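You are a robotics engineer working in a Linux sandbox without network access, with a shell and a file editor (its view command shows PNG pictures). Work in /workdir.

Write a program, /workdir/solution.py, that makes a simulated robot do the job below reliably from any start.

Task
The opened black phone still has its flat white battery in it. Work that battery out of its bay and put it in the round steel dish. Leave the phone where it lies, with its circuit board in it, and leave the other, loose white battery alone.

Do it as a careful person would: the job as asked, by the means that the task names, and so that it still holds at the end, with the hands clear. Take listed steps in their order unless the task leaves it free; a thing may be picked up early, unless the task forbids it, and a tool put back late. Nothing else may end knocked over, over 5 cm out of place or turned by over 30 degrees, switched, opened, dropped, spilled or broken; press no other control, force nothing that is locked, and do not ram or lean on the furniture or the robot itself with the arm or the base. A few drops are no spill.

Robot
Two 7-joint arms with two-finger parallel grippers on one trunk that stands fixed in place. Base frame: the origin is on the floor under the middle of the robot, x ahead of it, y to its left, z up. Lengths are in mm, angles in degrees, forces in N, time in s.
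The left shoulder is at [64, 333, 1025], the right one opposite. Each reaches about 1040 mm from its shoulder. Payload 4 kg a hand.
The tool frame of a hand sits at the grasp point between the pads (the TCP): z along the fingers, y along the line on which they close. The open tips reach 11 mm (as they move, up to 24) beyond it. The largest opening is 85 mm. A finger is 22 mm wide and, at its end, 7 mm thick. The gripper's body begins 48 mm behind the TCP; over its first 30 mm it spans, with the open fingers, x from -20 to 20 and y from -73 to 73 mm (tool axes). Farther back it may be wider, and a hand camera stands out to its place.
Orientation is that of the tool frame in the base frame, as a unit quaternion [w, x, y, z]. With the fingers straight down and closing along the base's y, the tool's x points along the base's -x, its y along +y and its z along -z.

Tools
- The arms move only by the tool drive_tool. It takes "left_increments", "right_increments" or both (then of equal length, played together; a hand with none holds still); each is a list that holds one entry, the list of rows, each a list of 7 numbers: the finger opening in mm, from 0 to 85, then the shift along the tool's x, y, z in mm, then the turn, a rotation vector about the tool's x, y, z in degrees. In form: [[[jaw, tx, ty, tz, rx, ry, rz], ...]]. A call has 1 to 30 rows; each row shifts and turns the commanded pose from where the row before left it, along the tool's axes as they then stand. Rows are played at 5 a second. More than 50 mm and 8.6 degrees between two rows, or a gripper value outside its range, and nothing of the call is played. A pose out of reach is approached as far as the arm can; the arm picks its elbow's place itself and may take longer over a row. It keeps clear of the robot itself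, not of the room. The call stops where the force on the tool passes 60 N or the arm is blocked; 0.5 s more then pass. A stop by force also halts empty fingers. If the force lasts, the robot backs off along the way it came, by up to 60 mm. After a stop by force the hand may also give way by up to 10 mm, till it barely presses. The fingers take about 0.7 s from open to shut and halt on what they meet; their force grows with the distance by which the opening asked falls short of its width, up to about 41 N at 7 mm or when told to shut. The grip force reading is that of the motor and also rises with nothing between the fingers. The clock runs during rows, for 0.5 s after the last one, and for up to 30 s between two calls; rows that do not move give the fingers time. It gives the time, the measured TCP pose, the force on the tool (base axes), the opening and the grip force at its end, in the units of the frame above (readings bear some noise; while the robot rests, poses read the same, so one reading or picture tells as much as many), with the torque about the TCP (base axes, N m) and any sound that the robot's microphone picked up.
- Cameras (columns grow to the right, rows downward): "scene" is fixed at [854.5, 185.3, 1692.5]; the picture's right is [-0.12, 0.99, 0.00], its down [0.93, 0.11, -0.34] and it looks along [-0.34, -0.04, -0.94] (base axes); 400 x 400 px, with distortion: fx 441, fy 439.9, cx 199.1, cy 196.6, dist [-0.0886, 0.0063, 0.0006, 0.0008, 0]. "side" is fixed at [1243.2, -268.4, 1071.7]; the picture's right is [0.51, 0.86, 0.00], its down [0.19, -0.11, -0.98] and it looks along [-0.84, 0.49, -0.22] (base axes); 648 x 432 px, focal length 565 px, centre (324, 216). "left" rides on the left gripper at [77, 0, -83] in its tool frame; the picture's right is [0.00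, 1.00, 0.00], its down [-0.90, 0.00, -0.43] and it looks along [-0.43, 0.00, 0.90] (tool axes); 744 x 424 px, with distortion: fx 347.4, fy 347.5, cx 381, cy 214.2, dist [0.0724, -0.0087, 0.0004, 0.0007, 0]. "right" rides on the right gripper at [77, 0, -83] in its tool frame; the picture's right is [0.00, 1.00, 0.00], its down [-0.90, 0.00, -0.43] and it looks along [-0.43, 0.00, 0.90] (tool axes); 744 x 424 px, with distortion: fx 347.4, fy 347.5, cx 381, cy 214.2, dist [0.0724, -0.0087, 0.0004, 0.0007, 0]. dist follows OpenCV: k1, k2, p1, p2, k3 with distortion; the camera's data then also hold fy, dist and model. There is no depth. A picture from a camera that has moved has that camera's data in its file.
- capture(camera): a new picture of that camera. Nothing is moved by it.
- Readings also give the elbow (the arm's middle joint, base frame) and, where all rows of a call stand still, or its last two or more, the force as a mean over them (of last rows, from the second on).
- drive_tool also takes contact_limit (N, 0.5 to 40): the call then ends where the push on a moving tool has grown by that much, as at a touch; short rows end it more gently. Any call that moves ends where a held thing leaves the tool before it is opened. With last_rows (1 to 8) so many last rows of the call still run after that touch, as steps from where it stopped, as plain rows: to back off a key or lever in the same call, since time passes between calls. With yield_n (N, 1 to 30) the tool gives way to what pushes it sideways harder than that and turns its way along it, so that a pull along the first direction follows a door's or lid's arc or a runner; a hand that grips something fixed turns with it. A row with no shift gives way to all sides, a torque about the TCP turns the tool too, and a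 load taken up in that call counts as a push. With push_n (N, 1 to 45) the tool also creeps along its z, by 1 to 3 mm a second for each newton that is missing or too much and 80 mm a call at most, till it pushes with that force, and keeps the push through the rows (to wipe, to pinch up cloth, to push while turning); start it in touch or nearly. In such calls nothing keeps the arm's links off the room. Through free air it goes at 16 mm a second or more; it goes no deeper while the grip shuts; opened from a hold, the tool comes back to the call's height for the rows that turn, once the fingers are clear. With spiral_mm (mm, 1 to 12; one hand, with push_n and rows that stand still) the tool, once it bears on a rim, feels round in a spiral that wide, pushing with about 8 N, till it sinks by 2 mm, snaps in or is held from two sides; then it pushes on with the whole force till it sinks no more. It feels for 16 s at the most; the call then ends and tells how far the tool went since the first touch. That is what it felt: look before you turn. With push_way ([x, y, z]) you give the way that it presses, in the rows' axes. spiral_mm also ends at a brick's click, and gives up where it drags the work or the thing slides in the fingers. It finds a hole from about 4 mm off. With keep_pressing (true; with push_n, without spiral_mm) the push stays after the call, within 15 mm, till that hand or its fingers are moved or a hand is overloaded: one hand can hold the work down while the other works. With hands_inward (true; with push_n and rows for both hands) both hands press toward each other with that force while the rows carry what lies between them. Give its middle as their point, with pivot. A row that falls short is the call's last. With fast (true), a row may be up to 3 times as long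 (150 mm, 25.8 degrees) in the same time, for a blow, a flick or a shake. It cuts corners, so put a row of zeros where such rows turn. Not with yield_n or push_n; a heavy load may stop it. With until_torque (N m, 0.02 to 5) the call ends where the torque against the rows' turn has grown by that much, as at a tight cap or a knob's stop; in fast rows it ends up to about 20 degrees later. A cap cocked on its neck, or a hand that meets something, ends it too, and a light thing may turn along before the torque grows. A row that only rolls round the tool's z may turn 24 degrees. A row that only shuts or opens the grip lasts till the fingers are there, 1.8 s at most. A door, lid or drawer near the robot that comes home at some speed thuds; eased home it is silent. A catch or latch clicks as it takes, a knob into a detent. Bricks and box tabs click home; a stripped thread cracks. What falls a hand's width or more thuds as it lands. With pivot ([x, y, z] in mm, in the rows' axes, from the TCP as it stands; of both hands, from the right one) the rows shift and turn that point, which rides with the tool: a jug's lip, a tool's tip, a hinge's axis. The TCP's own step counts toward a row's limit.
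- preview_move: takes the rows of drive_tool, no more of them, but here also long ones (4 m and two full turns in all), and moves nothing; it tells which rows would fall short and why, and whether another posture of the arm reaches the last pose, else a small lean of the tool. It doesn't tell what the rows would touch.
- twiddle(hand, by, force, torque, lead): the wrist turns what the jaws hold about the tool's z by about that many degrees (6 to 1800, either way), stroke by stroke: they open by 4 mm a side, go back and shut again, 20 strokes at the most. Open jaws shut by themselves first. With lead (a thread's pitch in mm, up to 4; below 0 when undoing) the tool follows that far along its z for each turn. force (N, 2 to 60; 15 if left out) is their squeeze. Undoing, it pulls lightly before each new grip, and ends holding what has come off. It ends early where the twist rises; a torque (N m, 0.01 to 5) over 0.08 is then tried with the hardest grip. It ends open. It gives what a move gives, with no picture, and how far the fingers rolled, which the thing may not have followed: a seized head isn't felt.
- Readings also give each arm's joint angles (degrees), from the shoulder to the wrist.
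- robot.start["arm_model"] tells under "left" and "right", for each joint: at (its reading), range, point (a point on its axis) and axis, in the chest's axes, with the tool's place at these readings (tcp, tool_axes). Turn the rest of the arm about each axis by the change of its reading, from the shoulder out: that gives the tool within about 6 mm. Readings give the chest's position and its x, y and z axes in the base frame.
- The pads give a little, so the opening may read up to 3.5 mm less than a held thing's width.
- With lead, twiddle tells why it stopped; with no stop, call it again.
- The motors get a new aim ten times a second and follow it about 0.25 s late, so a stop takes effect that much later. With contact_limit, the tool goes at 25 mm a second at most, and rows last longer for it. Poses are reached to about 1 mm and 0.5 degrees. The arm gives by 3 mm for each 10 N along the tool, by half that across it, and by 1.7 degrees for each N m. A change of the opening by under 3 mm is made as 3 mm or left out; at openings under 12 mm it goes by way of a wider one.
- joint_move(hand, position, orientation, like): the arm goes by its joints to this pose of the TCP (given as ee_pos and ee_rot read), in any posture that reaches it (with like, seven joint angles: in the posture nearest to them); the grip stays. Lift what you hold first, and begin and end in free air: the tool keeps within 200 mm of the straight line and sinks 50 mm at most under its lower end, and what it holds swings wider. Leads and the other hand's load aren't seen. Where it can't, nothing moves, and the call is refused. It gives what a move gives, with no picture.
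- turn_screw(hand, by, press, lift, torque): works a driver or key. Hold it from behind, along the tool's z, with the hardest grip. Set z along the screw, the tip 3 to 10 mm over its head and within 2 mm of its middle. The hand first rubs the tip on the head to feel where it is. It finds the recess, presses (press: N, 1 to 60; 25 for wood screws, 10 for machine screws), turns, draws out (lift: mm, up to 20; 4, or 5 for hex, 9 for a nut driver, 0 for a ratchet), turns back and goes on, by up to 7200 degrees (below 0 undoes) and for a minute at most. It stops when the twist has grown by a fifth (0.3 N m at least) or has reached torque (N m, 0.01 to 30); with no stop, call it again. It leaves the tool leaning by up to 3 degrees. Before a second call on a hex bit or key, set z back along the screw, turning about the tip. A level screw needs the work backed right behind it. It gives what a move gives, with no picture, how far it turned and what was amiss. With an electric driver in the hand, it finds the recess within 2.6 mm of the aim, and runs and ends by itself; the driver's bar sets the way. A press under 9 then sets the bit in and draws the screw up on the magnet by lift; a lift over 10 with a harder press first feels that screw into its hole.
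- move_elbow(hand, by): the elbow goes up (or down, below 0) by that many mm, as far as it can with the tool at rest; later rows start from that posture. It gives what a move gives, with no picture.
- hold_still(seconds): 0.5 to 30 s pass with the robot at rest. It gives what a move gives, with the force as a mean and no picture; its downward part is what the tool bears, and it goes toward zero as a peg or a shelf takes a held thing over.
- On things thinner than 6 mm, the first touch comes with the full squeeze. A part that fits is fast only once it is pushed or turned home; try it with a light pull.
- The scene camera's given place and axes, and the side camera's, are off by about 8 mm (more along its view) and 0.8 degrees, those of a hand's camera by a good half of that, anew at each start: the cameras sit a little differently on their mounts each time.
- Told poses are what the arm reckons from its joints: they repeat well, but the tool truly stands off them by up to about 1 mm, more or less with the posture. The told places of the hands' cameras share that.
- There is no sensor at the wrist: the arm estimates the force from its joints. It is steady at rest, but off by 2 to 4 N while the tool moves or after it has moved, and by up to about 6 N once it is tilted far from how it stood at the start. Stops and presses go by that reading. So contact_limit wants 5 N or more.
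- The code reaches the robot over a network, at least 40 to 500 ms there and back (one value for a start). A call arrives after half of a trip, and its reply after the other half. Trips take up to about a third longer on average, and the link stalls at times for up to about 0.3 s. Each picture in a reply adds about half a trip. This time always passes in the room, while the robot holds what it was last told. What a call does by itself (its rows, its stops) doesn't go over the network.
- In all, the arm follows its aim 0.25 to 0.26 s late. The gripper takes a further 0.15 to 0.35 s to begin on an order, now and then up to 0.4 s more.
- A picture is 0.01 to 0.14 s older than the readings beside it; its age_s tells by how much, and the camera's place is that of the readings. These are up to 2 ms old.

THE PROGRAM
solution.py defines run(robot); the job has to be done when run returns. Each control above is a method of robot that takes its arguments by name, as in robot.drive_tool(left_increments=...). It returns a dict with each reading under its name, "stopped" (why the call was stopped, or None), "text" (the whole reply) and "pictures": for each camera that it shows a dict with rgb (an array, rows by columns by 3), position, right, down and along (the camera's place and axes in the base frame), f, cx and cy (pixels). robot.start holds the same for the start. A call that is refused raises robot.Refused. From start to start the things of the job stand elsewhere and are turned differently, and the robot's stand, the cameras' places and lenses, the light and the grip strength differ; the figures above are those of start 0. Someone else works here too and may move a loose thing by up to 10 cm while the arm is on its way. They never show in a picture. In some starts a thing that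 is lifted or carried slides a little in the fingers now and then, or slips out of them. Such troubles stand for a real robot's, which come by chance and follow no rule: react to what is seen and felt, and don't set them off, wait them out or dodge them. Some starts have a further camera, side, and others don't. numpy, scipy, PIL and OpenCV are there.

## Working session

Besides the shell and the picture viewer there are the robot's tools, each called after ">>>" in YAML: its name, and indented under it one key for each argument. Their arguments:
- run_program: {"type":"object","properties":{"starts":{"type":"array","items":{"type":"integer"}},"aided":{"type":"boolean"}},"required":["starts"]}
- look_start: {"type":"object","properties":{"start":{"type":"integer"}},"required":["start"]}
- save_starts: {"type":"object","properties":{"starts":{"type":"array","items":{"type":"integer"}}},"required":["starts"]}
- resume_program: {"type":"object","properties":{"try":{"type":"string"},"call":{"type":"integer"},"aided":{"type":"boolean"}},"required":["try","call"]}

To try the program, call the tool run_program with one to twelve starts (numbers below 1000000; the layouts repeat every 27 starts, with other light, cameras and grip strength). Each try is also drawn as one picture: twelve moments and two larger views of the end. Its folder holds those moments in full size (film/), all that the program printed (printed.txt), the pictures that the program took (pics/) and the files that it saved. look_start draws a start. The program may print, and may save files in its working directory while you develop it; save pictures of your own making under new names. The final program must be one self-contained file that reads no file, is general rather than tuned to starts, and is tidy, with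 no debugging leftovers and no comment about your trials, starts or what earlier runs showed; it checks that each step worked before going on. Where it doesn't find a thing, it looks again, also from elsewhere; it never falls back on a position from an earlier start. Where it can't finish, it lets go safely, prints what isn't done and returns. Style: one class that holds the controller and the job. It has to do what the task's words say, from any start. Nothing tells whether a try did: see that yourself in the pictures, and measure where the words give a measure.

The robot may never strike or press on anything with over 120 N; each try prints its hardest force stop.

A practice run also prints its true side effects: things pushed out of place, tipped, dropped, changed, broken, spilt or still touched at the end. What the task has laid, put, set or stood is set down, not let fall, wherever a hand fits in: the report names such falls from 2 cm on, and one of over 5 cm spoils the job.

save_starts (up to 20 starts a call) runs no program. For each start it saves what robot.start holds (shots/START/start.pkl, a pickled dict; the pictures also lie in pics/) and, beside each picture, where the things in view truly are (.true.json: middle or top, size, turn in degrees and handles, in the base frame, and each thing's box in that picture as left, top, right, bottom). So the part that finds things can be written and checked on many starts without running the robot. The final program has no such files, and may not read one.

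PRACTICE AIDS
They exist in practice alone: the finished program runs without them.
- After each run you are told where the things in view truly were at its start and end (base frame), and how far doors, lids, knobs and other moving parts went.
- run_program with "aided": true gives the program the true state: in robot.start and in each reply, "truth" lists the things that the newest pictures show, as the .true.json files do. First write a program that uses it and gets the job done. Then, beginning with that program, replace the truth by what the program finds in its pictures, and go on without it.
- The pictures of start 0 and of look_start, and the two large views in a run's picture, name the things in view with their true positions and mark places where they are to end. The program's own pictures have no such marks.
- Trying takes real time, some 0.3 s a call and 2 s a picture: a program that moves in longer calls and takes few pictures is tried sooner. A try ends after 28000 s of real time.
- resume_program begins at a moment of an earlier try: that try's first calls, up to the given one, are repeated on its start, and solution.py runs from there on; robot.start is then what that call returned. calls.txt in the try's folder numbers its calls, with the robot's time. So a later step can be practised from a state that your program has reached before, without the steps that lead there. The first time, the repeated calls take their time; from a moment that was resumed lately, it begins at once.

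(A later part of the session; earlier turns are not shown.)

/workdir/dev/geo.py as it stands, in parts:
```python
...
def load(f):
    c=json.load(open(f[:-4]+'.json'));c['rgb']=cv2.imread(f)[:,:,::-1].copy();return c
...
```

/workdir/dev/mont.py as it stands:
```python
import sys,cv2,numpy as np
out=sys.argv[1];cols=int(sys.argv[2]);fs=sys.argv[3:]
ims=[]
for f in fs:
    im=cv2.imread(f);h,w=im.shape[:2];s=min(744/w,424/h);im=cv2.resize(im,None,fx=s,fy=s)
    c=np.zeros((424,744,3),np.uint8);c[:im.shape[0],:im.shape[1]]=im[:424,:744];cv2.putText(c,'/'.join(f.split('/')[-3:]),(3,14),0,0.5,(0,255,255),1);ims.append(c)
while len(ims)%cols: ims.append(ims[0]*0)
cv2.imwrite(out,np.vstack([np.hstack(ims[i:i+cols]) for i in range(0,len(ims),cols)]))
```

```bash
cd /workdir; for d in runs/012_start{0,13,20}; do echo $d; grep -v '^    ' $d/log.txt | sed 's/ T \[[^]]*\]//; s/eul \[[^]]*\]//' | cut -c1-250; done; python3 dev/mont.py view/a.png 2 $(ls runs/012_start0/pics/*.png | grep -v 000_ | head -6);python3 dev/mont.py view/b.png 2 $(ls runs/012_start19/pics/*.png | grep -v 000_ | head -6)
```

```text
runs/012_start0
swing [23. 46. -0. 67. -0. 43.  0.] l t 9.2 [725.3  46.4 918.3] aim [725.31  46.65 918.56]  F [0.2, 0.3, 0.1] gap 85.2 0.1   q [23, 46, 0, 66, 0, 43, 0] elb [340, 218, 1318]
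 l t 10.2 [725.2  46.4 918.5] aim [725.31  46.65 918.56]  F [0.4, 0.4, 0.1] gap 85.2 0.1   q [23, 46, 0, 66, 0, 43, 0] elb [340, 218, 1318]
 l t 11.9 [724.4  46.5 823.5] aim [724.49  47.   823.81]  F [-0.3, 0.5, -0.9] gap 85.2 0.0   q [23, 52, 0, 72, 1, 30, 0] elb [369, 205, 1282]
lean 20
 l t 14.8 [755.2  40.2 834.9] aim [755.2   39.81 834.97]  F [0.3, 0.2, 0.7] gap 68.4 0.1   q [12, 78, -28, 13, 8, 86, 74] elb [462, 250, 1118]
lean 16
 l t 16.9 [755.3  38.4 794. ] aim [755.16  38.68 793.34]  F [0.1, 0.3, -0.5] gap 68.4 0.0   q [14, 81, -26, 12, 10, 84, 74] elb [464, 234, 1095]
 l t 19.5 [725.6  46.7 919.5] aim [725.31  46.65 918.56]  F [0.5, -0.4, 0.1] gap 85.2 0.0   q [21, 46, -4, 66, 4, 43, -3] elb [344, 228, 1318]
 l t 23.0 [665.8 357.4 972.1] aim [665.13 358.5  972.46]  F [0.5, -0.3, -0.4] gap 85.2 0.1   q [-2, 28, 0, 90, -1, 38, 1] elb [256, 344, 1397]
 l t 24.7 [666.  358.7 972.2] aim [665.13 358.5  972.46]  F [0.4, -0.4, -1.0] gap 85.2 0.1   q [-3, 28, 0, 90, -1, 38, 1] elb [256, 344, 1397]
 l t 26.2 [664.3 358.4 882.2] aim [664.29 358.46 882.69]  F [0.5, -0.2, -0.1] gap 85.2 0.0   q [-3, 35, 0, 97, -1, 24, 1] elb [298, 347, 1371]
runs/012_start13
swing [13. 43. -0. 73. -0. 39.  0.] r t 8.0 [ 741.1 -173.1  918.8] aim [ 741.55 -173.24  918.56]  F [-0.6, 0.5, -1.5] gap 85.0 0.2   q [13, 42, 0, 73, 0, 39, 0] elb [338, -272, 1335]
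 r t 9.1 [ 741.1 -173.3  918.8] aim [ 741.55 -173.24  918.56]  F [-0.6, 0.5, -1.6] gap 85.0 0.0   q [13, 42, 0, 73, 0, 39, 0] elb [338, -273, 1335]
 r t 11.0 [ 741.  -173.5  824.2] aim [ 740.68 -173.44  823.81]  F [0.7, 0.5, -1.4] gap 85.0 0.2   q [13, 50, 0, 79, 0, 27, 0] elb [373, -265, 1298]
lean 8
 r t 14.2 [ 773.2 -168.5  835.6] aim [ 772.92 -168.36  835.83]  F [-0.3, 1.5, 0.4] gap 67.9 0.1   q [8, 77, -22, 11, 13, 91, 76] elb [466, -281, 1124]
lean 4
 r t 15.7 [ 773.1 -166.9  793.8] aim [ 772.96 -167.19  793.96]  F [0.4, 0.5, -1.0] gap 67.9 0.0   q [9, 79, -19, 14, 15, 87, 74] elb [468, -269, 1109]
 r t 18.7 [ 741.6 -174.   918.7] aim [ 741.55 -173.24  918.56]  F [-1.2, 1.6, -0.4] gap 85.0 0.0   q [11, 43, -3, 73, 4, 40, -3] elb [341, -280, 1334]
 r t 21.9 [ 449.1 -350.  1050. ] aim [ 450. -350. 1050.]  F [-0.1, 1.2, -0.7] gap 85.0 0.0   q [-16, -4, -5, 115, -14, 46, 32] elb [32, -327, 1445]
swing [ 2. 57. -0. 33. -0. 65.  0.] l t 31.1 [858.2 295.4 972.6] aim [858.13 295.37 972.46]  F [1.8, 3.7, 0.1] gap 85.0 0.1   q [2, 57, 1, 32, -1, 65, 0] elb [414, 320, 1252]
 l t 32.2 [858.2 295.4 972.5] aim [858.13 295.37 972.46]  F [1.8, 3.7, 0.0] gap 85.0 0.1   q [2, 57, 1, 32, -1, 65, 0] elb [414, 320, 1252]
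 l t 34.0 [856.5 295.2 881.9] aim [857.29 295.41 882.69]  F [0.3, 1.4, -1.0] gap 85.0 0.1   q [2, 59, 0, 45, -1, 51, 0] elb [422, 319, 1239]
runs/012_start20
swing [25. 36. -0. 86. -0. 33.  0.] l t 7.9 [643.4  61.  918.9] aim [643.68  61.49 918.56]  F [-0.3, 1.1, 0.6] gap 85.1 0.0   q [24, 36, -1, 86, 0, 33, 0] elb [287, 235, 1366]
 l t 8.9 [643.6  61.4 919.2] aim [643.68  61.49 918.56]  F [0.5, 1.1, 0.5] gap 85.1 0.1   q [24, 36, -1, 86, 0, 33, 0] elb [287, 236, 1366]
 l t 10.7 [642.8  61.8 823.2] aim [642.87  61.86 823.81]  F [0.7, -1.0, -0.1] gap 85.1 0.0   q [24, 44, 0, 92, 1, 19, 0] elb [328, 216, 1329]
lean 0
 l t 13.6 [673.   48.1 835.4] aim [673.  48. 836.]  F [1.0, -1.8, 1.2] gap 68.4 0.1   q [19, 63, -19, 42, 17, 77, 60] elb [417, 214, 1216]
lean 0
 l t 15.0 [672.6  48.2 793.7] aim [673.  48. 794.]  F [-0.6, 0.1, 0.5] gap 68.4 0.1   q [19, 66, -18, 45, 18, 72, 60] elb [424, 213, 1200]
 l t 17.8 [643.9  61.6 918.8] aim [643.68  61.49 918.56]  F [1.4, -0.4, 1.1] gap 85.1 0.1   q [22, 36, -3, 86, 3, 33, -2] elb [290, 242, 1366]
 l t 20.6 [689.3 365.6 972.3] aim [689.15 365.21 972.46]  F [-1.0, 0.1, -0.4] gap 85.1 0.0   q [-2, 31, 2, 85, -2, 40, 2] elb [274, 343, 1387]
 l t 21.7 [689.3 365.2 972.4] aim [689.15 365.21 972.46]  F [-1.1, 0.0, -0.4] gap 85.1 0.0   q [-2, 31, 2, 85, -2, 40, 2] elb [274, 342, 1387]
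 l t 23.3 [688.4 365.2 882.5] aim [688.31 365.17 882.69]  F [0.0, 0.3, 0.2] gap 85.1 0.1   q [-2, 37, 2, 92, -3, 26, 3] elb [313, 345, 1361]
```

View /workdir/view/a.png

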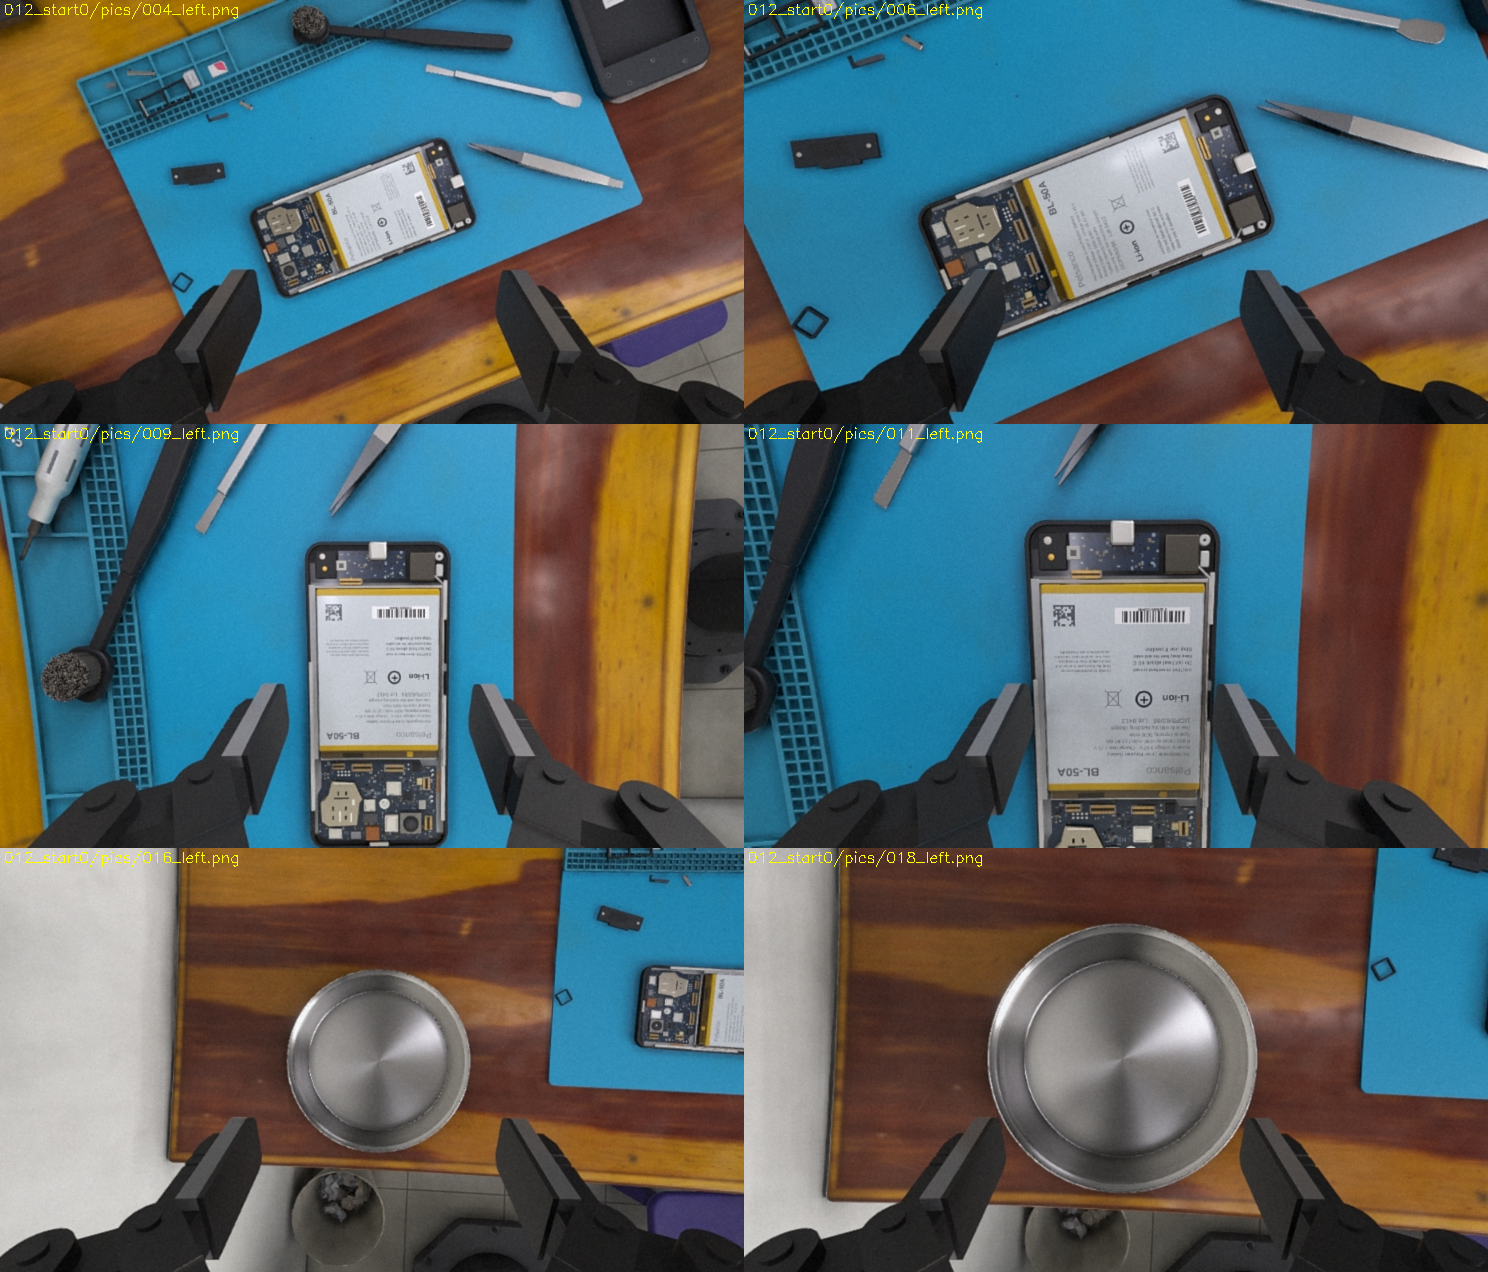

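View /workdir/view/b.png

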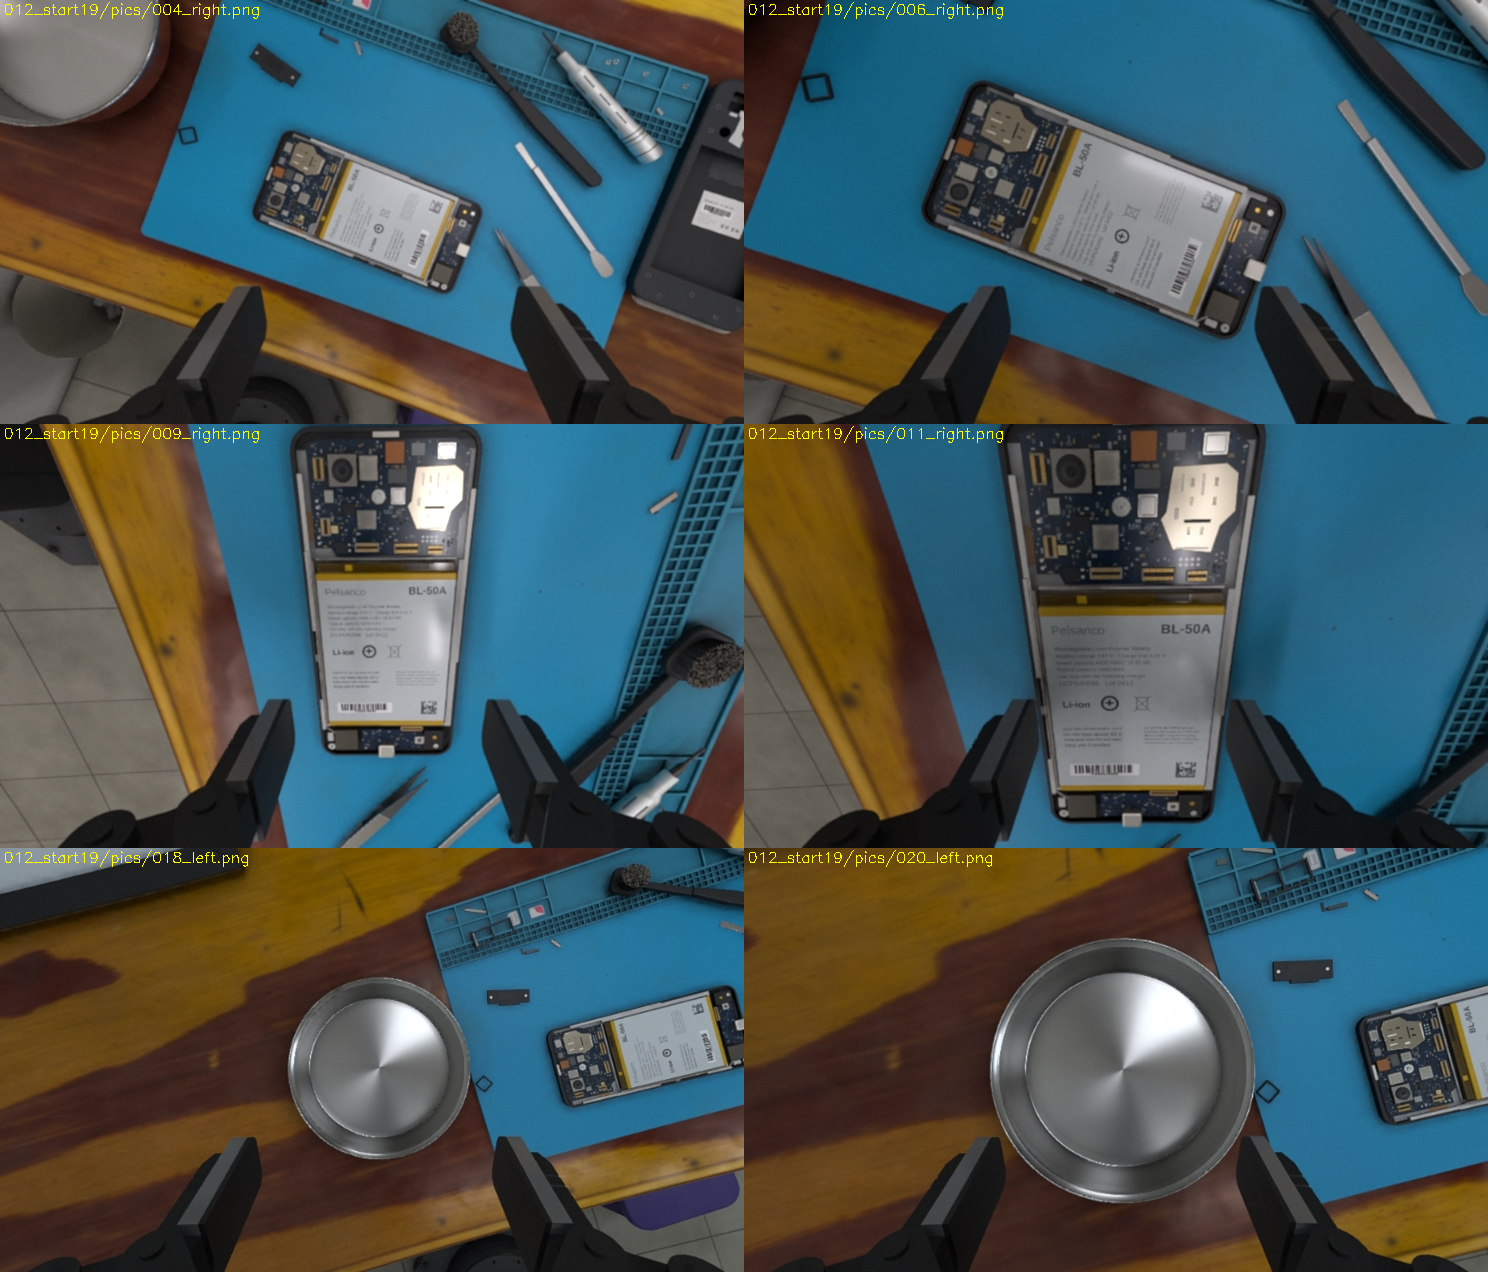

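```bash
cd /workdir && ls && ls dev && cat dev/core0.py && cat dev/geo.py && cat dev/mont.py && sed -n '/^def run/,$p' solution.py
```

```text
dev
pics
runs
shots
solution.py
start0
view
base.py
core0.py
geo.py
kin.py
m1.py
m2.py
mont.py
reach.py
z.py
import numpy as np
from scipy.optimize import least_squares
from scipy.spatial.transform import Rotation as R
np.set_printoptions(suppress=True,precision=2)
UP=np.array([0,0,1.])
DOWN=R.from_matrix(np.diag([-1.,1,-1]))
def turn(axis,a): return R.from_euler(axis,a,degrees=True)
def tool(yaw,lean=0.): return turn('z',yaw)*DOWN*turn('y',lean)
def log(*a):
    with open('log.txt','a') as f: print(*a,file=f)
def reach(g): return float(np.interp(g,[0,20,40,55,64,70,85],[24.1,24.0,22.4,20.1,18.3,16.6,11]))
def thing(r,name): return [t for t in r['truth'] if t['name']==name][0]
class C:
    def __init__(s,robot):
        s.r=robot; s.last=robot.start; s.aim={h:s.pose(h) for h in('left','right')}; s.jaw={h:85. for h in s.aim}
        s.model=robot.start['arm_model'];s.chest=np.array(robot.start['chest position'])
    def pose(s,h): return np.array(s.last[h+'_ee_pos']),R.from_quat(s.last[h+'_ee_rot'],scalar_first=True)
    def fk(s,h,q):
        m=s.model[h];T=np.eye(3);t=np.zeros(3)
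        for p,a,d in zip(m['point'],m['axis'],np.array(q)-m['at']):
            p=T@p+t;M=R.from_rotvec(T@a*np.radians(d)).as_matrix();T=M@T;t=M@(t-p)+p
        return T@m['tcp']+t+s.chest,R.from_matrix(T@np.array(m['tool_axes']).T)
    def shoulder(s,h): return np.array([*s.model[h]['point'][0][:2],0])+s.chest
    def stretch(s,h,p,Rt): return np.linalg.norm(p-Rt.apply([0,0,309.5])-s.shoulder(h))
    def posture(s,h,p,Rt):
        w=p-Rt.apply([0,0,309.5])-s.shoulder(h);az=np.degrees(np.arctan2(w[1],w[0]))
        q=np.array([az*s.model[h]['axis'][0][2],60,0,50,0,70,0.])
        best=None
        for q7 in(-90,90):
            q[6]=q7
            def f(q):
                a,b=s.fk(h,q);return np.r_[a-p,(b.inv()*Rt).as_rotvec()*300,0.05*q[2]]
            r=least_squares(f,q,bounds=np.array(s.model[h]['range']).T,max_nfev=40)
            if best is None or r.cost<best.cost:best=r
        return best.x
    def show(s,hand,tag=''):
        L=s.last;p,Rc=s.pose(hand)
        extra=[l[:120] for l in L['text'].split('\n') if not l.startswith(('left_','right_','chest','time','stopped')) and 'joints allow' not in l]
        log(tag,hand[0],'t',L['time'],p,'aim',s.aim[hand][0],'eul',np.round((DOWN.inv()*turn('z',0)*Rc).as_euler('ZYX',degrees=True),2),'F',L[hand+'_contact_force'],'T',L[hand+'_torque'],'gap',L[hand+'_finger_gap'],L[hand+'_grip_force'],(L['stopped'] or '')[11:55],extra or '','q',np.round(L[hand+'_joint angles']).astype(int).tolist(),'elb',np.round(L[hand+'_elbow']).astype(int).tolist())
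    def swing(s,h,p,Rt):
        q=s.posture(h,p,Rt)
        s.last=s.r.joint_move(hand=h,position=p.tolist(),orientation=Rt.as_quat(scalar_first=True).tolist(),like=q.tolist())
        s.aim[h]=(p,Rt);s.show(h,'swing %s'%np.round(q))
    def play(s,h,steps,tag='',**kw):
        p0,R0=s.aim[h];rows=[]
        for jaw,p,Rt in steps:
            rows.append([float(jaw),*R0.inv().apply(p-p0).tolist(),*(R0.inv()*Rt).as_rotvec(degrees=True).tolist()]);p0,R0=p,Rt
        s.last=s.r.drive_tool(**{h+'_increments':[rows]},**kw);s.jaw[h]=jaw
        s.aim[h]=s.pose(h) if s.last['stopped'] or 'out of reach' in s.last['text'] else (p0,R0)
        s.show(h,tag)
    def move(s,h,p=None,Rt=None,jaw=None,step=30,still=0,tag='',**kw):
        p0,R0=s.aim[h];p=p0 if p is None else np.array(p,float);Rt=R0 if Rt is None else Rt;jaw=s.jaw[h] if jaw is None else jaw
        rv=(R0.inv()*Rt).as_rotvec(degrees=True)
        n=int(max(1,np.ceil(np.linalg.norm(p-p0)/step),np.ceil(np.linalg.norm(rv)/8)))
        st=[(jaw,p0+(p-p0)*k/n,R0*R.from_rotvec(rv*k/n,degrees=True)) for k in range(1,n+1)]
        st+=st[-1:]*still
        for i in range(0,len(st),30): s.play(h,st[i:i+30],tag,**kw)
    def view(s,h,target,dist,off=0):
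        d=target-s.shoulder(h);az=np.degrees(np.arctan2(d[1],d[0]))
        for lean in range(25,70,3):
            Rt=tool(az+180+off,lean)
            p=target-Rt.apply(np.array([77,0,-83])+dist*np.array([-.43,0,.9]))
            if s.stretch(h,p,Rt)<715: break
        return p,Rt
    def cap(s,cam):
        r=s.r.capture(camera=cam)
        log('   ',[(t['name'][-7:],t['centre'],t['yaw'],t['tilt']) for t in r.get('truth',[]) if t['name'] in('phone battery','opened phone','steel parts dish')])
        return r
import json,cv2,numpy as np
def load(f):
    c=json.load(open(f[:-4]+'.json'));c['rgb']=cv2.imread(f)[:,:,::-1].copy();return c
def proj(c,P):
    P=np.asarray(P,float);d=P-np.array(c['position'])
    z=d@np.array(c['along']);x=d@np.array(c['right'])/z;y=d@np.array(c['down'])/z
    k=c.get('dist',[0]*5);r2=x*x+y*y;g=1+k[0]*r2+k[1]*r2*r2+k[4]*r2**3
    xd=x*g+2*k[2]*x*y+k[3]*(r2+2*x*x);yd=y*g+k[2]*(r2+2*y*y)+2*k[3]*x*y
    return np.stack([c['f']*xd+c['cx'],c.get('fy',c['f'])*yd+c['cy']],-1)
def ortho(c,ctr,yaw,z,w,h,ppm):
    # columns along u (yaw), rows along v=u rotated -90
    a=np.radians(yaw);u=np.array([np.cos(a),np.sin(a),0]);v=np.array([np.sin(a),-np.cos(a),0])
    U,V=np.meshgrid((np.arange(int(w*ppm))+.5)/ppm-w/2,(np.arange(int(h*ppm))+.5)/ppm-h/2)
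    P=np.array([ctr[0],ctr[1],z])+U[...,None]*u+V[...,None]*v
    m=proj(c,P).astype(np.float32)
    return cv2.remap(c['rgb'],m[...,0],m[...,1],cv2.INTER_CUBIC)
import sys,cv2,numpy as np
out=sys.argv[1];cols=int(sys.argv[2]);fs=sys.argv[3:]
ims=[]
for f in fs:
    im=cv2.imread(f);h,w=im.shape[:2];s=min(744/w,424/h);im=cv2.resize(im,None,fx=s,fy=s)
    c=np.zeros((424,744,3),np.uint8);c[:im.shape[0],:im.shape[1]]=im[:424,:744];cv2.putText(c,'/'.join(f.split('/')[-3:]),(3,14),0,0.5,(0,255,255),1);ims.append(c)
while len(ims)%cols: ims.append(ims[0]*0)
cv2.imwrite(out,np.vstack([np.hstack(ims[i:i+cols]) for i in range(0,len(ims),cols)]))
def run(robot):
    c=C(robot)
    B=np.array(thing(robot.start,'phone battery')['centre']);D=np.array(thing(robot.start,'steel parts dish')['centre'])
    h=min(c.aim,key=lambda h:np.linalg.norm(B-c.shoulder(h)))
    c.swing(h,*c.view(h,B,260))
    c.move(h,still=1)
    c.cap(h)
    c.move(h,*c.view(h,B,165),still=1);c.cap(h)
    yaw=-92 if h=='right' else 88
    for up in(50,8):
        for lean in range(0,40):
            Rt=tool(yaw,lean);p=B+[0,0,up+2]-Rt.apply([0,0,17])
            if c.stretch(h,p,Rt)<731:break
        log('lean',lean)
        c.move(h,p,Rt,68,still=1);c.cap(h)
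    c.move(h,*c.view(h,B,260),jaw=85)
    if h=='right':
        p,Rt=c.aim[h];c.move(h,[450,-350,1050])
        c.swing('left',*c.view('left',D,300))
    else: c.move('left',*c.view('left',D,300))
    c.move('left',still=1);c.cap('left')
    c.move('left',*c.view('left',D,210),still=1);c.cap('left');c.cap('scene')
```

```bash
cd /workdir && ls runs && ls runs/012_start0 runs/012_start0/pics && cat runs/012_start0/log.txt && ls shots/0 shots/0/pics && cat shots/0/pics/*scene*.true.json | head -c 3000
```

```text
003_start0
004_start25
005_start25
006_start25
007_start25
008_start25
009_start18
009_start19
009_start25
009_start5
010_start18
011_start25
012_start0
012_start13
012_start19
012_start2
012_start20
012_start25
012_start9
runs/012_start0:
calls.txt
film
film.png
log.txt
pics
printed.txt
solution.py

runs/012_start0/pics:
000_left.json
000_left.png
000_right.json
000_right.png
000_scene.json
000_scene.png
000_side.json
000_side.png
004_left.json
004_left.png
006_left.json
006_left.png
009_left.json
009_left.png
011_left.json
011_left.png
016_left.json
016_left.png
018_left.json
018_left.png
019_scene.json
019_scene.png
swing [23. 46. -0. 67. -0. 43.  0.] l t 9.2 [725.3  46.4 918.3] aim [725.31  46.65 918.56] eul [-156.94   24.85    0.12] F [0.2, 0.3, 0.1] T [0.12, 0.24, 0.06] gap 85.2 0.1   q [23, 46, 0, 66, 0, 43, 0] elb [340, 218, 1318]
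 l t 10.2 [725.2  46.4 918.5] aim [725.31  46.65 918.56] eul [-156.93   24.95    0.14] F [0.4, 0.4, 0.1] T [0.1, 0.26, 0.06] gap 85.2 0.1   q [23, 46, 0, 66, 0, 43, 0] elb [340, 218, 1318]
    [('battery', [755.0, 34.0, 767.0], -92.0, 0), ('ts dish', [697.0, 360.0, 781.0], -168.0, 0), ('d phone', [755.0, 47.0, 765.0], -92.0, 0)]
 l t 11.9 [724.4  46.5 823.5] aim [724.49  47.   823.81] eul [-156.93   24.95    0.14] F [-0.3, 0.5, -0.9] T [0.04, 0.03, 0.18] gap 85.2 0.0   q [23, 52, 0, 72, 1, 30, 0] elb [369, 205, 1282]
    [('battery', [755.0, 34.0, 767.0], -92.0, 0), ('ts dish', [697.0, 360.0, 781.0], -168.0, 0), ('d phone', [755.0, 47.0, 765.0], -92.0, 0)]
lean 20
 l t 14.8 [755.2  40.2 834.9] aim [755.2   39.81 834.97] eul [-87.97  20.03  -0.13] F [0.3, 0.2, 0.7] T [0.25, 0.04, 0.05] gap 68.4 0.1   q [12, 78, -28, 13, 8, 86, 74] elb [462, 250, 1118]
    [('battery', [755.0, 34.0, 767.0], -92.0, 0), ('ts dish', [697.0, 360.0, 781.0], -168.0, 0), ('d phone', [755.0, 47.0, 765.0], -92.0, 0)]
lean 16
 l t 16.9 [755.3  38.4 794. ] aim [755.16  38.68 793.34] eul [-87.88  16.26  -0.02] F [0.1, 0.3, -0.5] T [0.19, 0.17, -0.03] gap 68.4 0.0   q [14, 81, -26, 12, 10, 84, 74] elb [464, 234, 1095]
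    [('battery', [755.0, 34.0, 767.0], -92.0, 0), ('ts dish', [697.0, 360.0, 781.0], -168.0, 0), ('d phone', [755.0, 47.0, 765.0], -92.0, 0)]
 l t 19.5 [725.6  46.7 919.5] aim [725.31  46.65 918.56] eul [-156.81   25.11    0.08] F [0.5, -0.4, 0.1] T [0.22, 0.2, 0.3] gap 85.2 0.0   q [21, 46, -4, 66, 4, 43, -3] elb [344, 228, 1318]
 l t 23.0 [665.8 357.4 972.1] aim [665.13 358.5  972.46] eul [177.15  24.95  -0.16] F [0.5, -0.3, -0.4] T [0.01, 0.11, 0.07] gap 85.2 0.1   q [-2, 28, 0, 90, -1, 38, 1] elb [256, 344, 1397]
 l t 24.7 [666.  358.7 972.2] aim [665.13 358.5  972.46] eul [177.15  24.95  -0.16] F [0.4, -0.4, -1.0] T [0.04, 0.08, 0.08] gap 85.2 0.1   q [-3, 28, 0, 90, -1, 38, 1] elb [256, 344, 1397]
    [('battery', [755.0, 34.0, 767.0], -92.0, 0), ('ts dish', [697.0, 360.0, 781.0], -168.0, 0), ('d phone', [755.0, 47.0, 765.0], -92.0, 0)]
 l t 26.2 [664.3 358.4 882.2] aim [664.29 358.46 882.69] eul [177.15  24.95  -0.16] F [0.5, -0.2, -0.1] T [0.08, 0.15, 0.14] gap 85.2 0.0   q [-3, 35, 0, 97, -1, 24, 1] elb [298, 347, 1371]
    [('battery', [755.0, 34.0, 767.0], -92.0, 0), ('ts dish', [697.0, 360.0, 781.0], -168.0, 0), ('d phone', [755.0, 47.0, 765.0], -92.0, 0)]
    [('battery', [755.0, 34.0, 767.0], -92.0, 0), ('ts dish', [697.0, 360.0, 781.0], -168.0, 0), ('d phone', [755.0, 47.0, 765.0], -92.0, 0)]
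shots/0:
pics
start.pkl

shots/0/pics:
000_left.json
000_left.png
000_left.true.json
000_right.json
000_right.png
000_right.true.json
000_scene.json
000_scene.png
000_scene.true.json
000_side.json
000_side.png
000_side.true.json
{"time_s": 0.0, "things": [{"name": "phone battery", "centre": [755.0, 34.0, 767.0], "size": [89.0, 63.0, 5.0], "yaw": -92.0, "tilt": 0, "foot_top_z": [764.0, 769.0], "box": [104, 270, 152, 306]}, {"name": "steel parts dish", "centre": [697.0, 360.0, 781.0], "size": [150.0, 146.0, 42.0], "yaw": -168.0, "tilt": 0, "foot_top_z": [760.0, 802.0], "box": [252, 239, 326, 313]}, {"name": "sprung arm of the tweezers", "centre": [738.0, -97.0, 767.0], "handles": [[741.0, -94.0, 768.0]], "moves": "turns", "axis": [0.79, -0.62, 0.0], "pivot": [709.0, -134.0, 764.0], "now": 4.2, "shut_open": [4.0, 0.0], "box": [53, 256, 87, 294]}, {"name": "steel tweezers", "centre": [740.0, -95.0, 763.0], "size": [120.0, 10.0, 2.0], "yaw": 52.0, "tilt": 0, "foot_top_z": [762.0, 764.0], "box": [50, 254, 88, 294]}]}
```

```bash
cd /workdir && python dev/mont.py view/m1.png 2 runs/012_start0/pics/004_left.png runs/012_start0/pics/006_left.png runs/012_start0/pics/009_left.png runs/012_start0/pics/011_left.png runs/012_start0/pics/016_left.png runs/012_start0/pics/018_left.png && cat runs/012_start0/pics/004_left.json && cat dev/m1.py dev/m2.py | head -100
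```

```text
{"position": [757.5, 31.8, 1025.9], "right": [-0.3897, -0.9209, -0.0025], "down": [-0.9209, 0.3896, 0.0107], "along": [-0.009, 0.0065, -1.0], "f": 347.4, "cx": 381.0, "cy": 214.2, "fy": 347.5, "dist": [0.0724, -0.0087, 0.0004, 0.0007, 0], "model": "radial", "age_s": 0.044}import pickle,json,glob,numpy as np,cv2
ims=[]
for s in range(27):
    d=pickle.load(open(f'shots/{s}/start.pkl','rb'))
    th={}
    for f in glob.glob(f'shots/{s}/pics/*.true.json'):
        for t in json.load(open(f))['things']: th[t['name']]=t
    b=th.get('phone battery');D=th.get('steel parts dish');T=th.get('steel tweezers')
    print(s,list(d['pictures']),'B',b['centre'],b['size'],b['yaw'],'D',D and (D['centre'],D['size']),'T',T and (T['centre'],T['yaw']),d['left_ee_pos'],d['right_ee_pos'],d['chest position'],[k for k in th if k not in('phone battery','steel parts dish','steel tweezers','sprung arm of the tweezers')])
    p=d['pictures']['scene'];print('    ',p['position'],p['along'],p['f'],p['rgb'].shape, d['pictures']['left']['f'],d['pictures']['left']['rgb'].shape)
    im=cv2.resize(p['rgb'],(400,400)).copy();cv2.putText(im,str(s),(5,25),0,0.9,(255,255,0),2);ims.append(im)
ims+= [ims[0]*0]*(36-len(ims))
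for k in range(3):
    a=ims[k*12:k*12+12]
    cv2.imwrite(f'view/scenes{k}.png',np.vstack([np.hstack(a[i*4:i*4+4]) for i in range(3)])[:,:,::-1])
import pickle,json,glob,numpy as np,cv2
seen={}
for s in range(27):
    th={}
    for f in glob.glob(f'shots/{s}/pics/*.true.json'):
        for t in json.load(open(f))['things']: th[t['name']]=t
    b=np.array(th['phone battery']['centre']);b[2]=0
    for k,t in th.items():
        t=dict(t);t.pop('box',0);t['centre']=(np.array(t['centre'])-b).tolist()
        seen.setdefault(k,[]).append((s,t))
for k,v in seen.items():
    print(k,len(v));print('   ',v[0]);print('   ',v[-1])
```

View /workdir/view/m1.png

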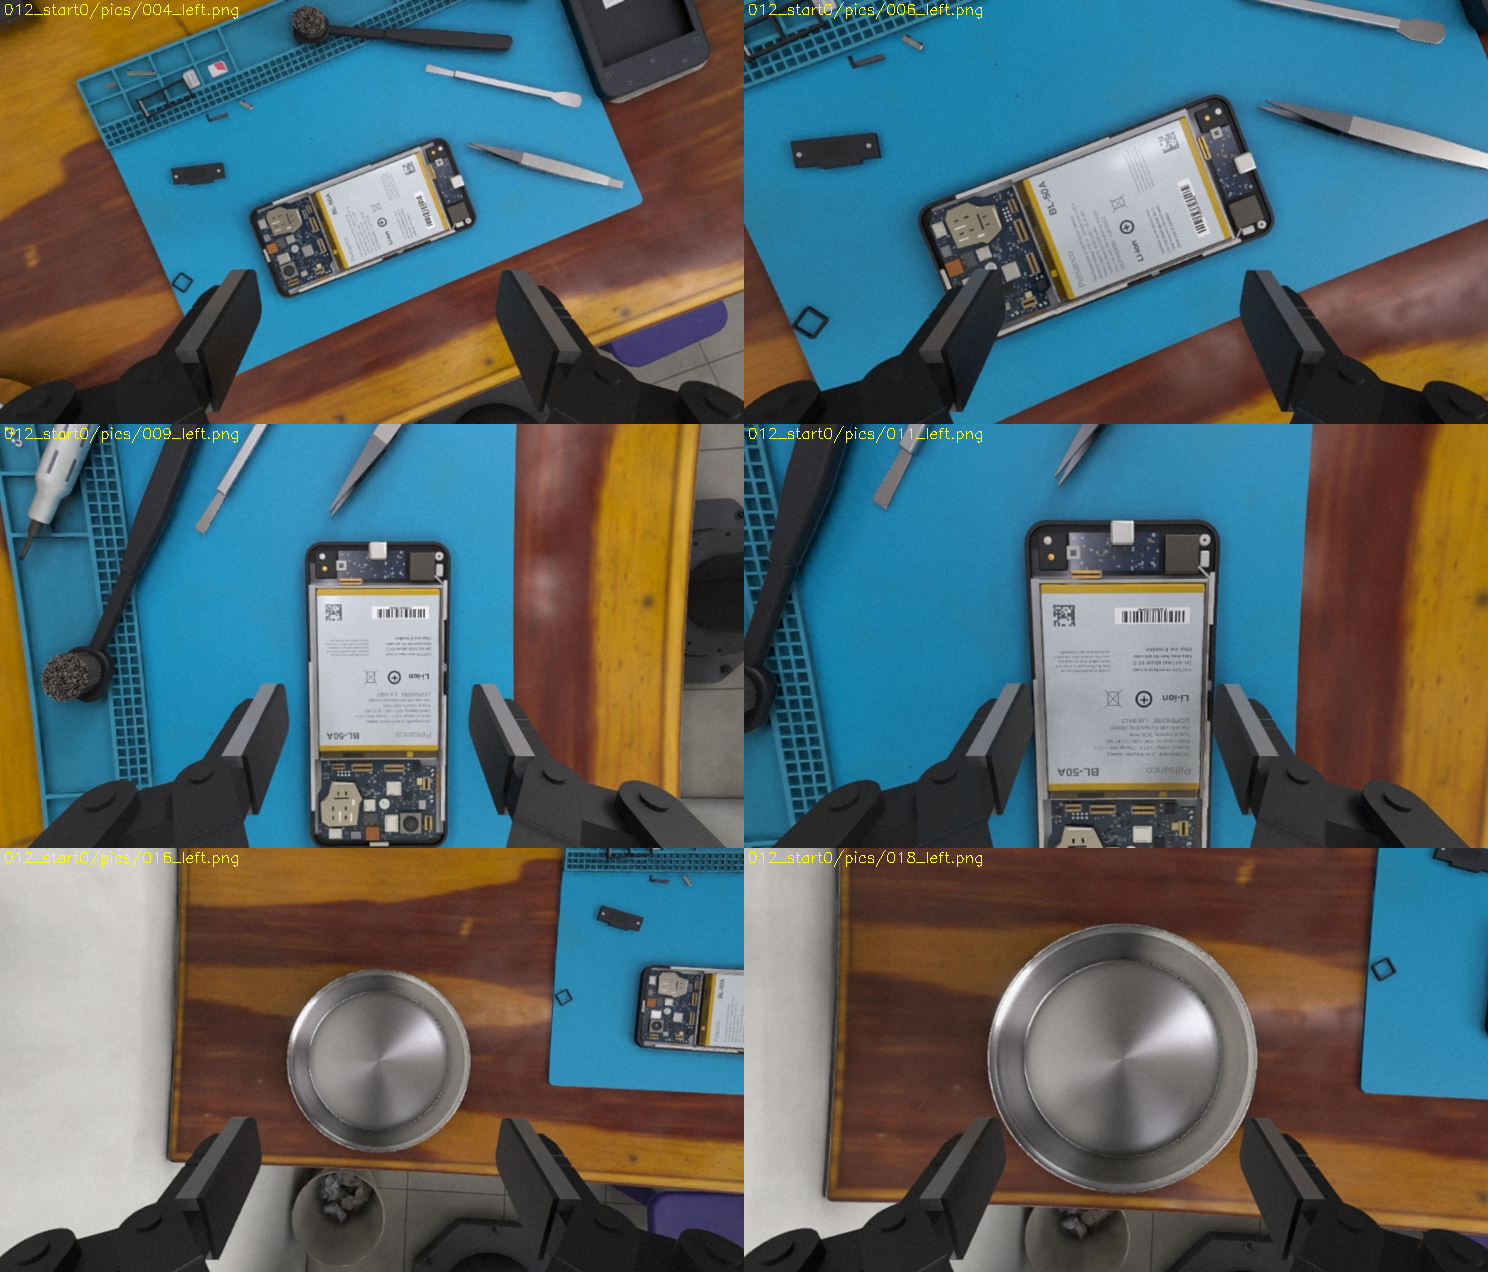

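```bash
cd /workdir && cat > dev/f1.py <<'E'
import sys;sys.path.insert(0,'dev')
from geo import *
import pickle
from scipy.spatial.transform import Rotation as R
# camera in tool frame
for s in (0,2,9,13,19,20,25):
    d=pickle.load(open(f'shots/{s}/start.pkl','rb'))
    for h in('left','right'):
        c=d['pictures'][h];Rt=R.from_quat(d[h+'_ee_rot'],scalar_first=True).inv()
        print(s,h,np.round(Rt.apply(np.array(c['position'])-d[h+'_ee_pos']),1),np.round(Rt.apply(c['along']),3),np.round(Rt.apply(c['right']),3),c['f'],c['cx'],c['cy'],c['rgb'].shape,d[h+'_finger_gap'])
print(d.keys(),c.keys())
ims=[]
for s,n in((0,'004_left'),(0,'009_left'),(19,None),(25,None)):
    import glob
    f=f'runs/012_start{s}/pics/{n}.png' if n else sorted(glob.glob(f'runs/012_start{s}/pics/009_*.png'))[0]
    c=load(f);H,W=c['rgb'].shape[:2];print(f,H,W)
    im=c['rgb'][int(H*.55):,int(W*.17):int(W*.83)]
    im=(255*(im/255.)**.6).astype(np.uint8)
    ims.append(cv2.resize(im,(1500,int(1500*im.shape[0]/im.shape[1])),interpolation=cv2.INTER_CUBIC))
cv2.imwrite('view/m1.png',np.vstack(ims[:3])[:,:,::-1])
E
python dev/f1.py
```

```text
0 left [ 76.1  -0.5 -82.9] [-0.429  0.002  0.903] [ 0.001  1.    -0.001] 347.4 381.0 214.2 (424, 744, 3) 85.2
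0 right [ 76.7  -1.4 -82.5] [-0.429  0.002  0.903] [ 0.002  1.    -0.001] 347.4 381.0 214.2 (424, 744, 3) 85.2
2 left [ 77.1  -1.1 -83.1] [-0.43  -0.     0.903] [0.001 1.    0.   ] 347.4 381.0 214.2 (424, 744, 3) 85.1
2 right [ 78.1  -1.  -82.4] [-0.43  -0.001  0.903] [0.001 1.    0.001] 347.4 381.0 214.2 (424, 744, 3) 85.1
9 left [ 76.7  -0.8 -82.9] [-0.431  0.     0.902] [ 0.001  1.    -0.   ] 347.4 381.0 214.2 (424, 744, 3) 85.2
9 right [ 77.2  -1.1 -82.7] [-0.43  -0.     0.903] [0. 1. 0.] 347.4 381.0 214.2 (424, 744, 3) 85.2
13 left [ 76.5  -0.2 -83.1] [-0.431 -0.     0.902] [-0.  1.  0.] 347.4 381.0 214.2 (424, 744, 3) 85.0
13 right [ 76.6  -0.8 -82.8] [-0.43  -0.001  0.903] [-0.     1.     0.001] 347.4 381.0 214.2 (424, 744, 3) 85.0
19 left [ 77.3  -0.9 -83.1] [-0.431  0.     0.902] [-0.  1. -0.] 347.4 381.0 214.2 (424, 744, 3) 85.1
19 right [ 78.   -0.9 -83. ] [-0.432  0.001  0.902] [ 0.     1.    -0.001] 347.4 381.0 214.2 (424, 744, 3) 85.1
20 left [ 77.1  -0.9 -83. ] [-0.429  0.     0.903] [0.002 1.    0.   ] 347.4 381.0 214.2 (424, 744, 3) 85.1
20 right [ 78.3  -0.5 -82.5] [-0.43   0.     0.903] [0.001 1.    0.   ] 347.4 381.0 214.2 (424, 744, 3) 85.1
25 left [ 76.5   0.5 -83.2] [-0.43  -0.001  0.903] [0.    1.    0.001] 347.4 381.0 214.2 (424, 744, 3) 85.2
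25 right [ 75.9   0.4 -83. ] [-0.43  -0.001  0.903] [-0.001  1.     0.   ] 347.4 381.0 214.2 (424, 744, 3) 85.2
dict_keys(['stopped', 'text', 'time', 'left_ee_pos', 'left_ee_rot', 'left_contact_force', 'left_torque', 'left_finger_gap', 'left_grip_force', 'left_joint angles', 'left_elbow', 'right_ee_pos', 'right_ee_rot', 'right_contact_force', 'right_torque', 'right_finger_gap', 'right_grip_force', 'right_joint angles', 'right_elbow', 'chest position', 'chest axes', 'pictures', 'arm_model']) dict_keys(['position', 'right', 'down', 'along', 'f', 'cx', 'cy', 'fy', 'dist', 'model', 'age_s', 'rgb'])
runs/012_start0/pics/004_left.png 424 744
runs/012_start0/pics/009_left.png 424 744
runs/012_start19/pics/009_right.png 424 744
runs/012_start25/pics/009_right.png 424 744
```

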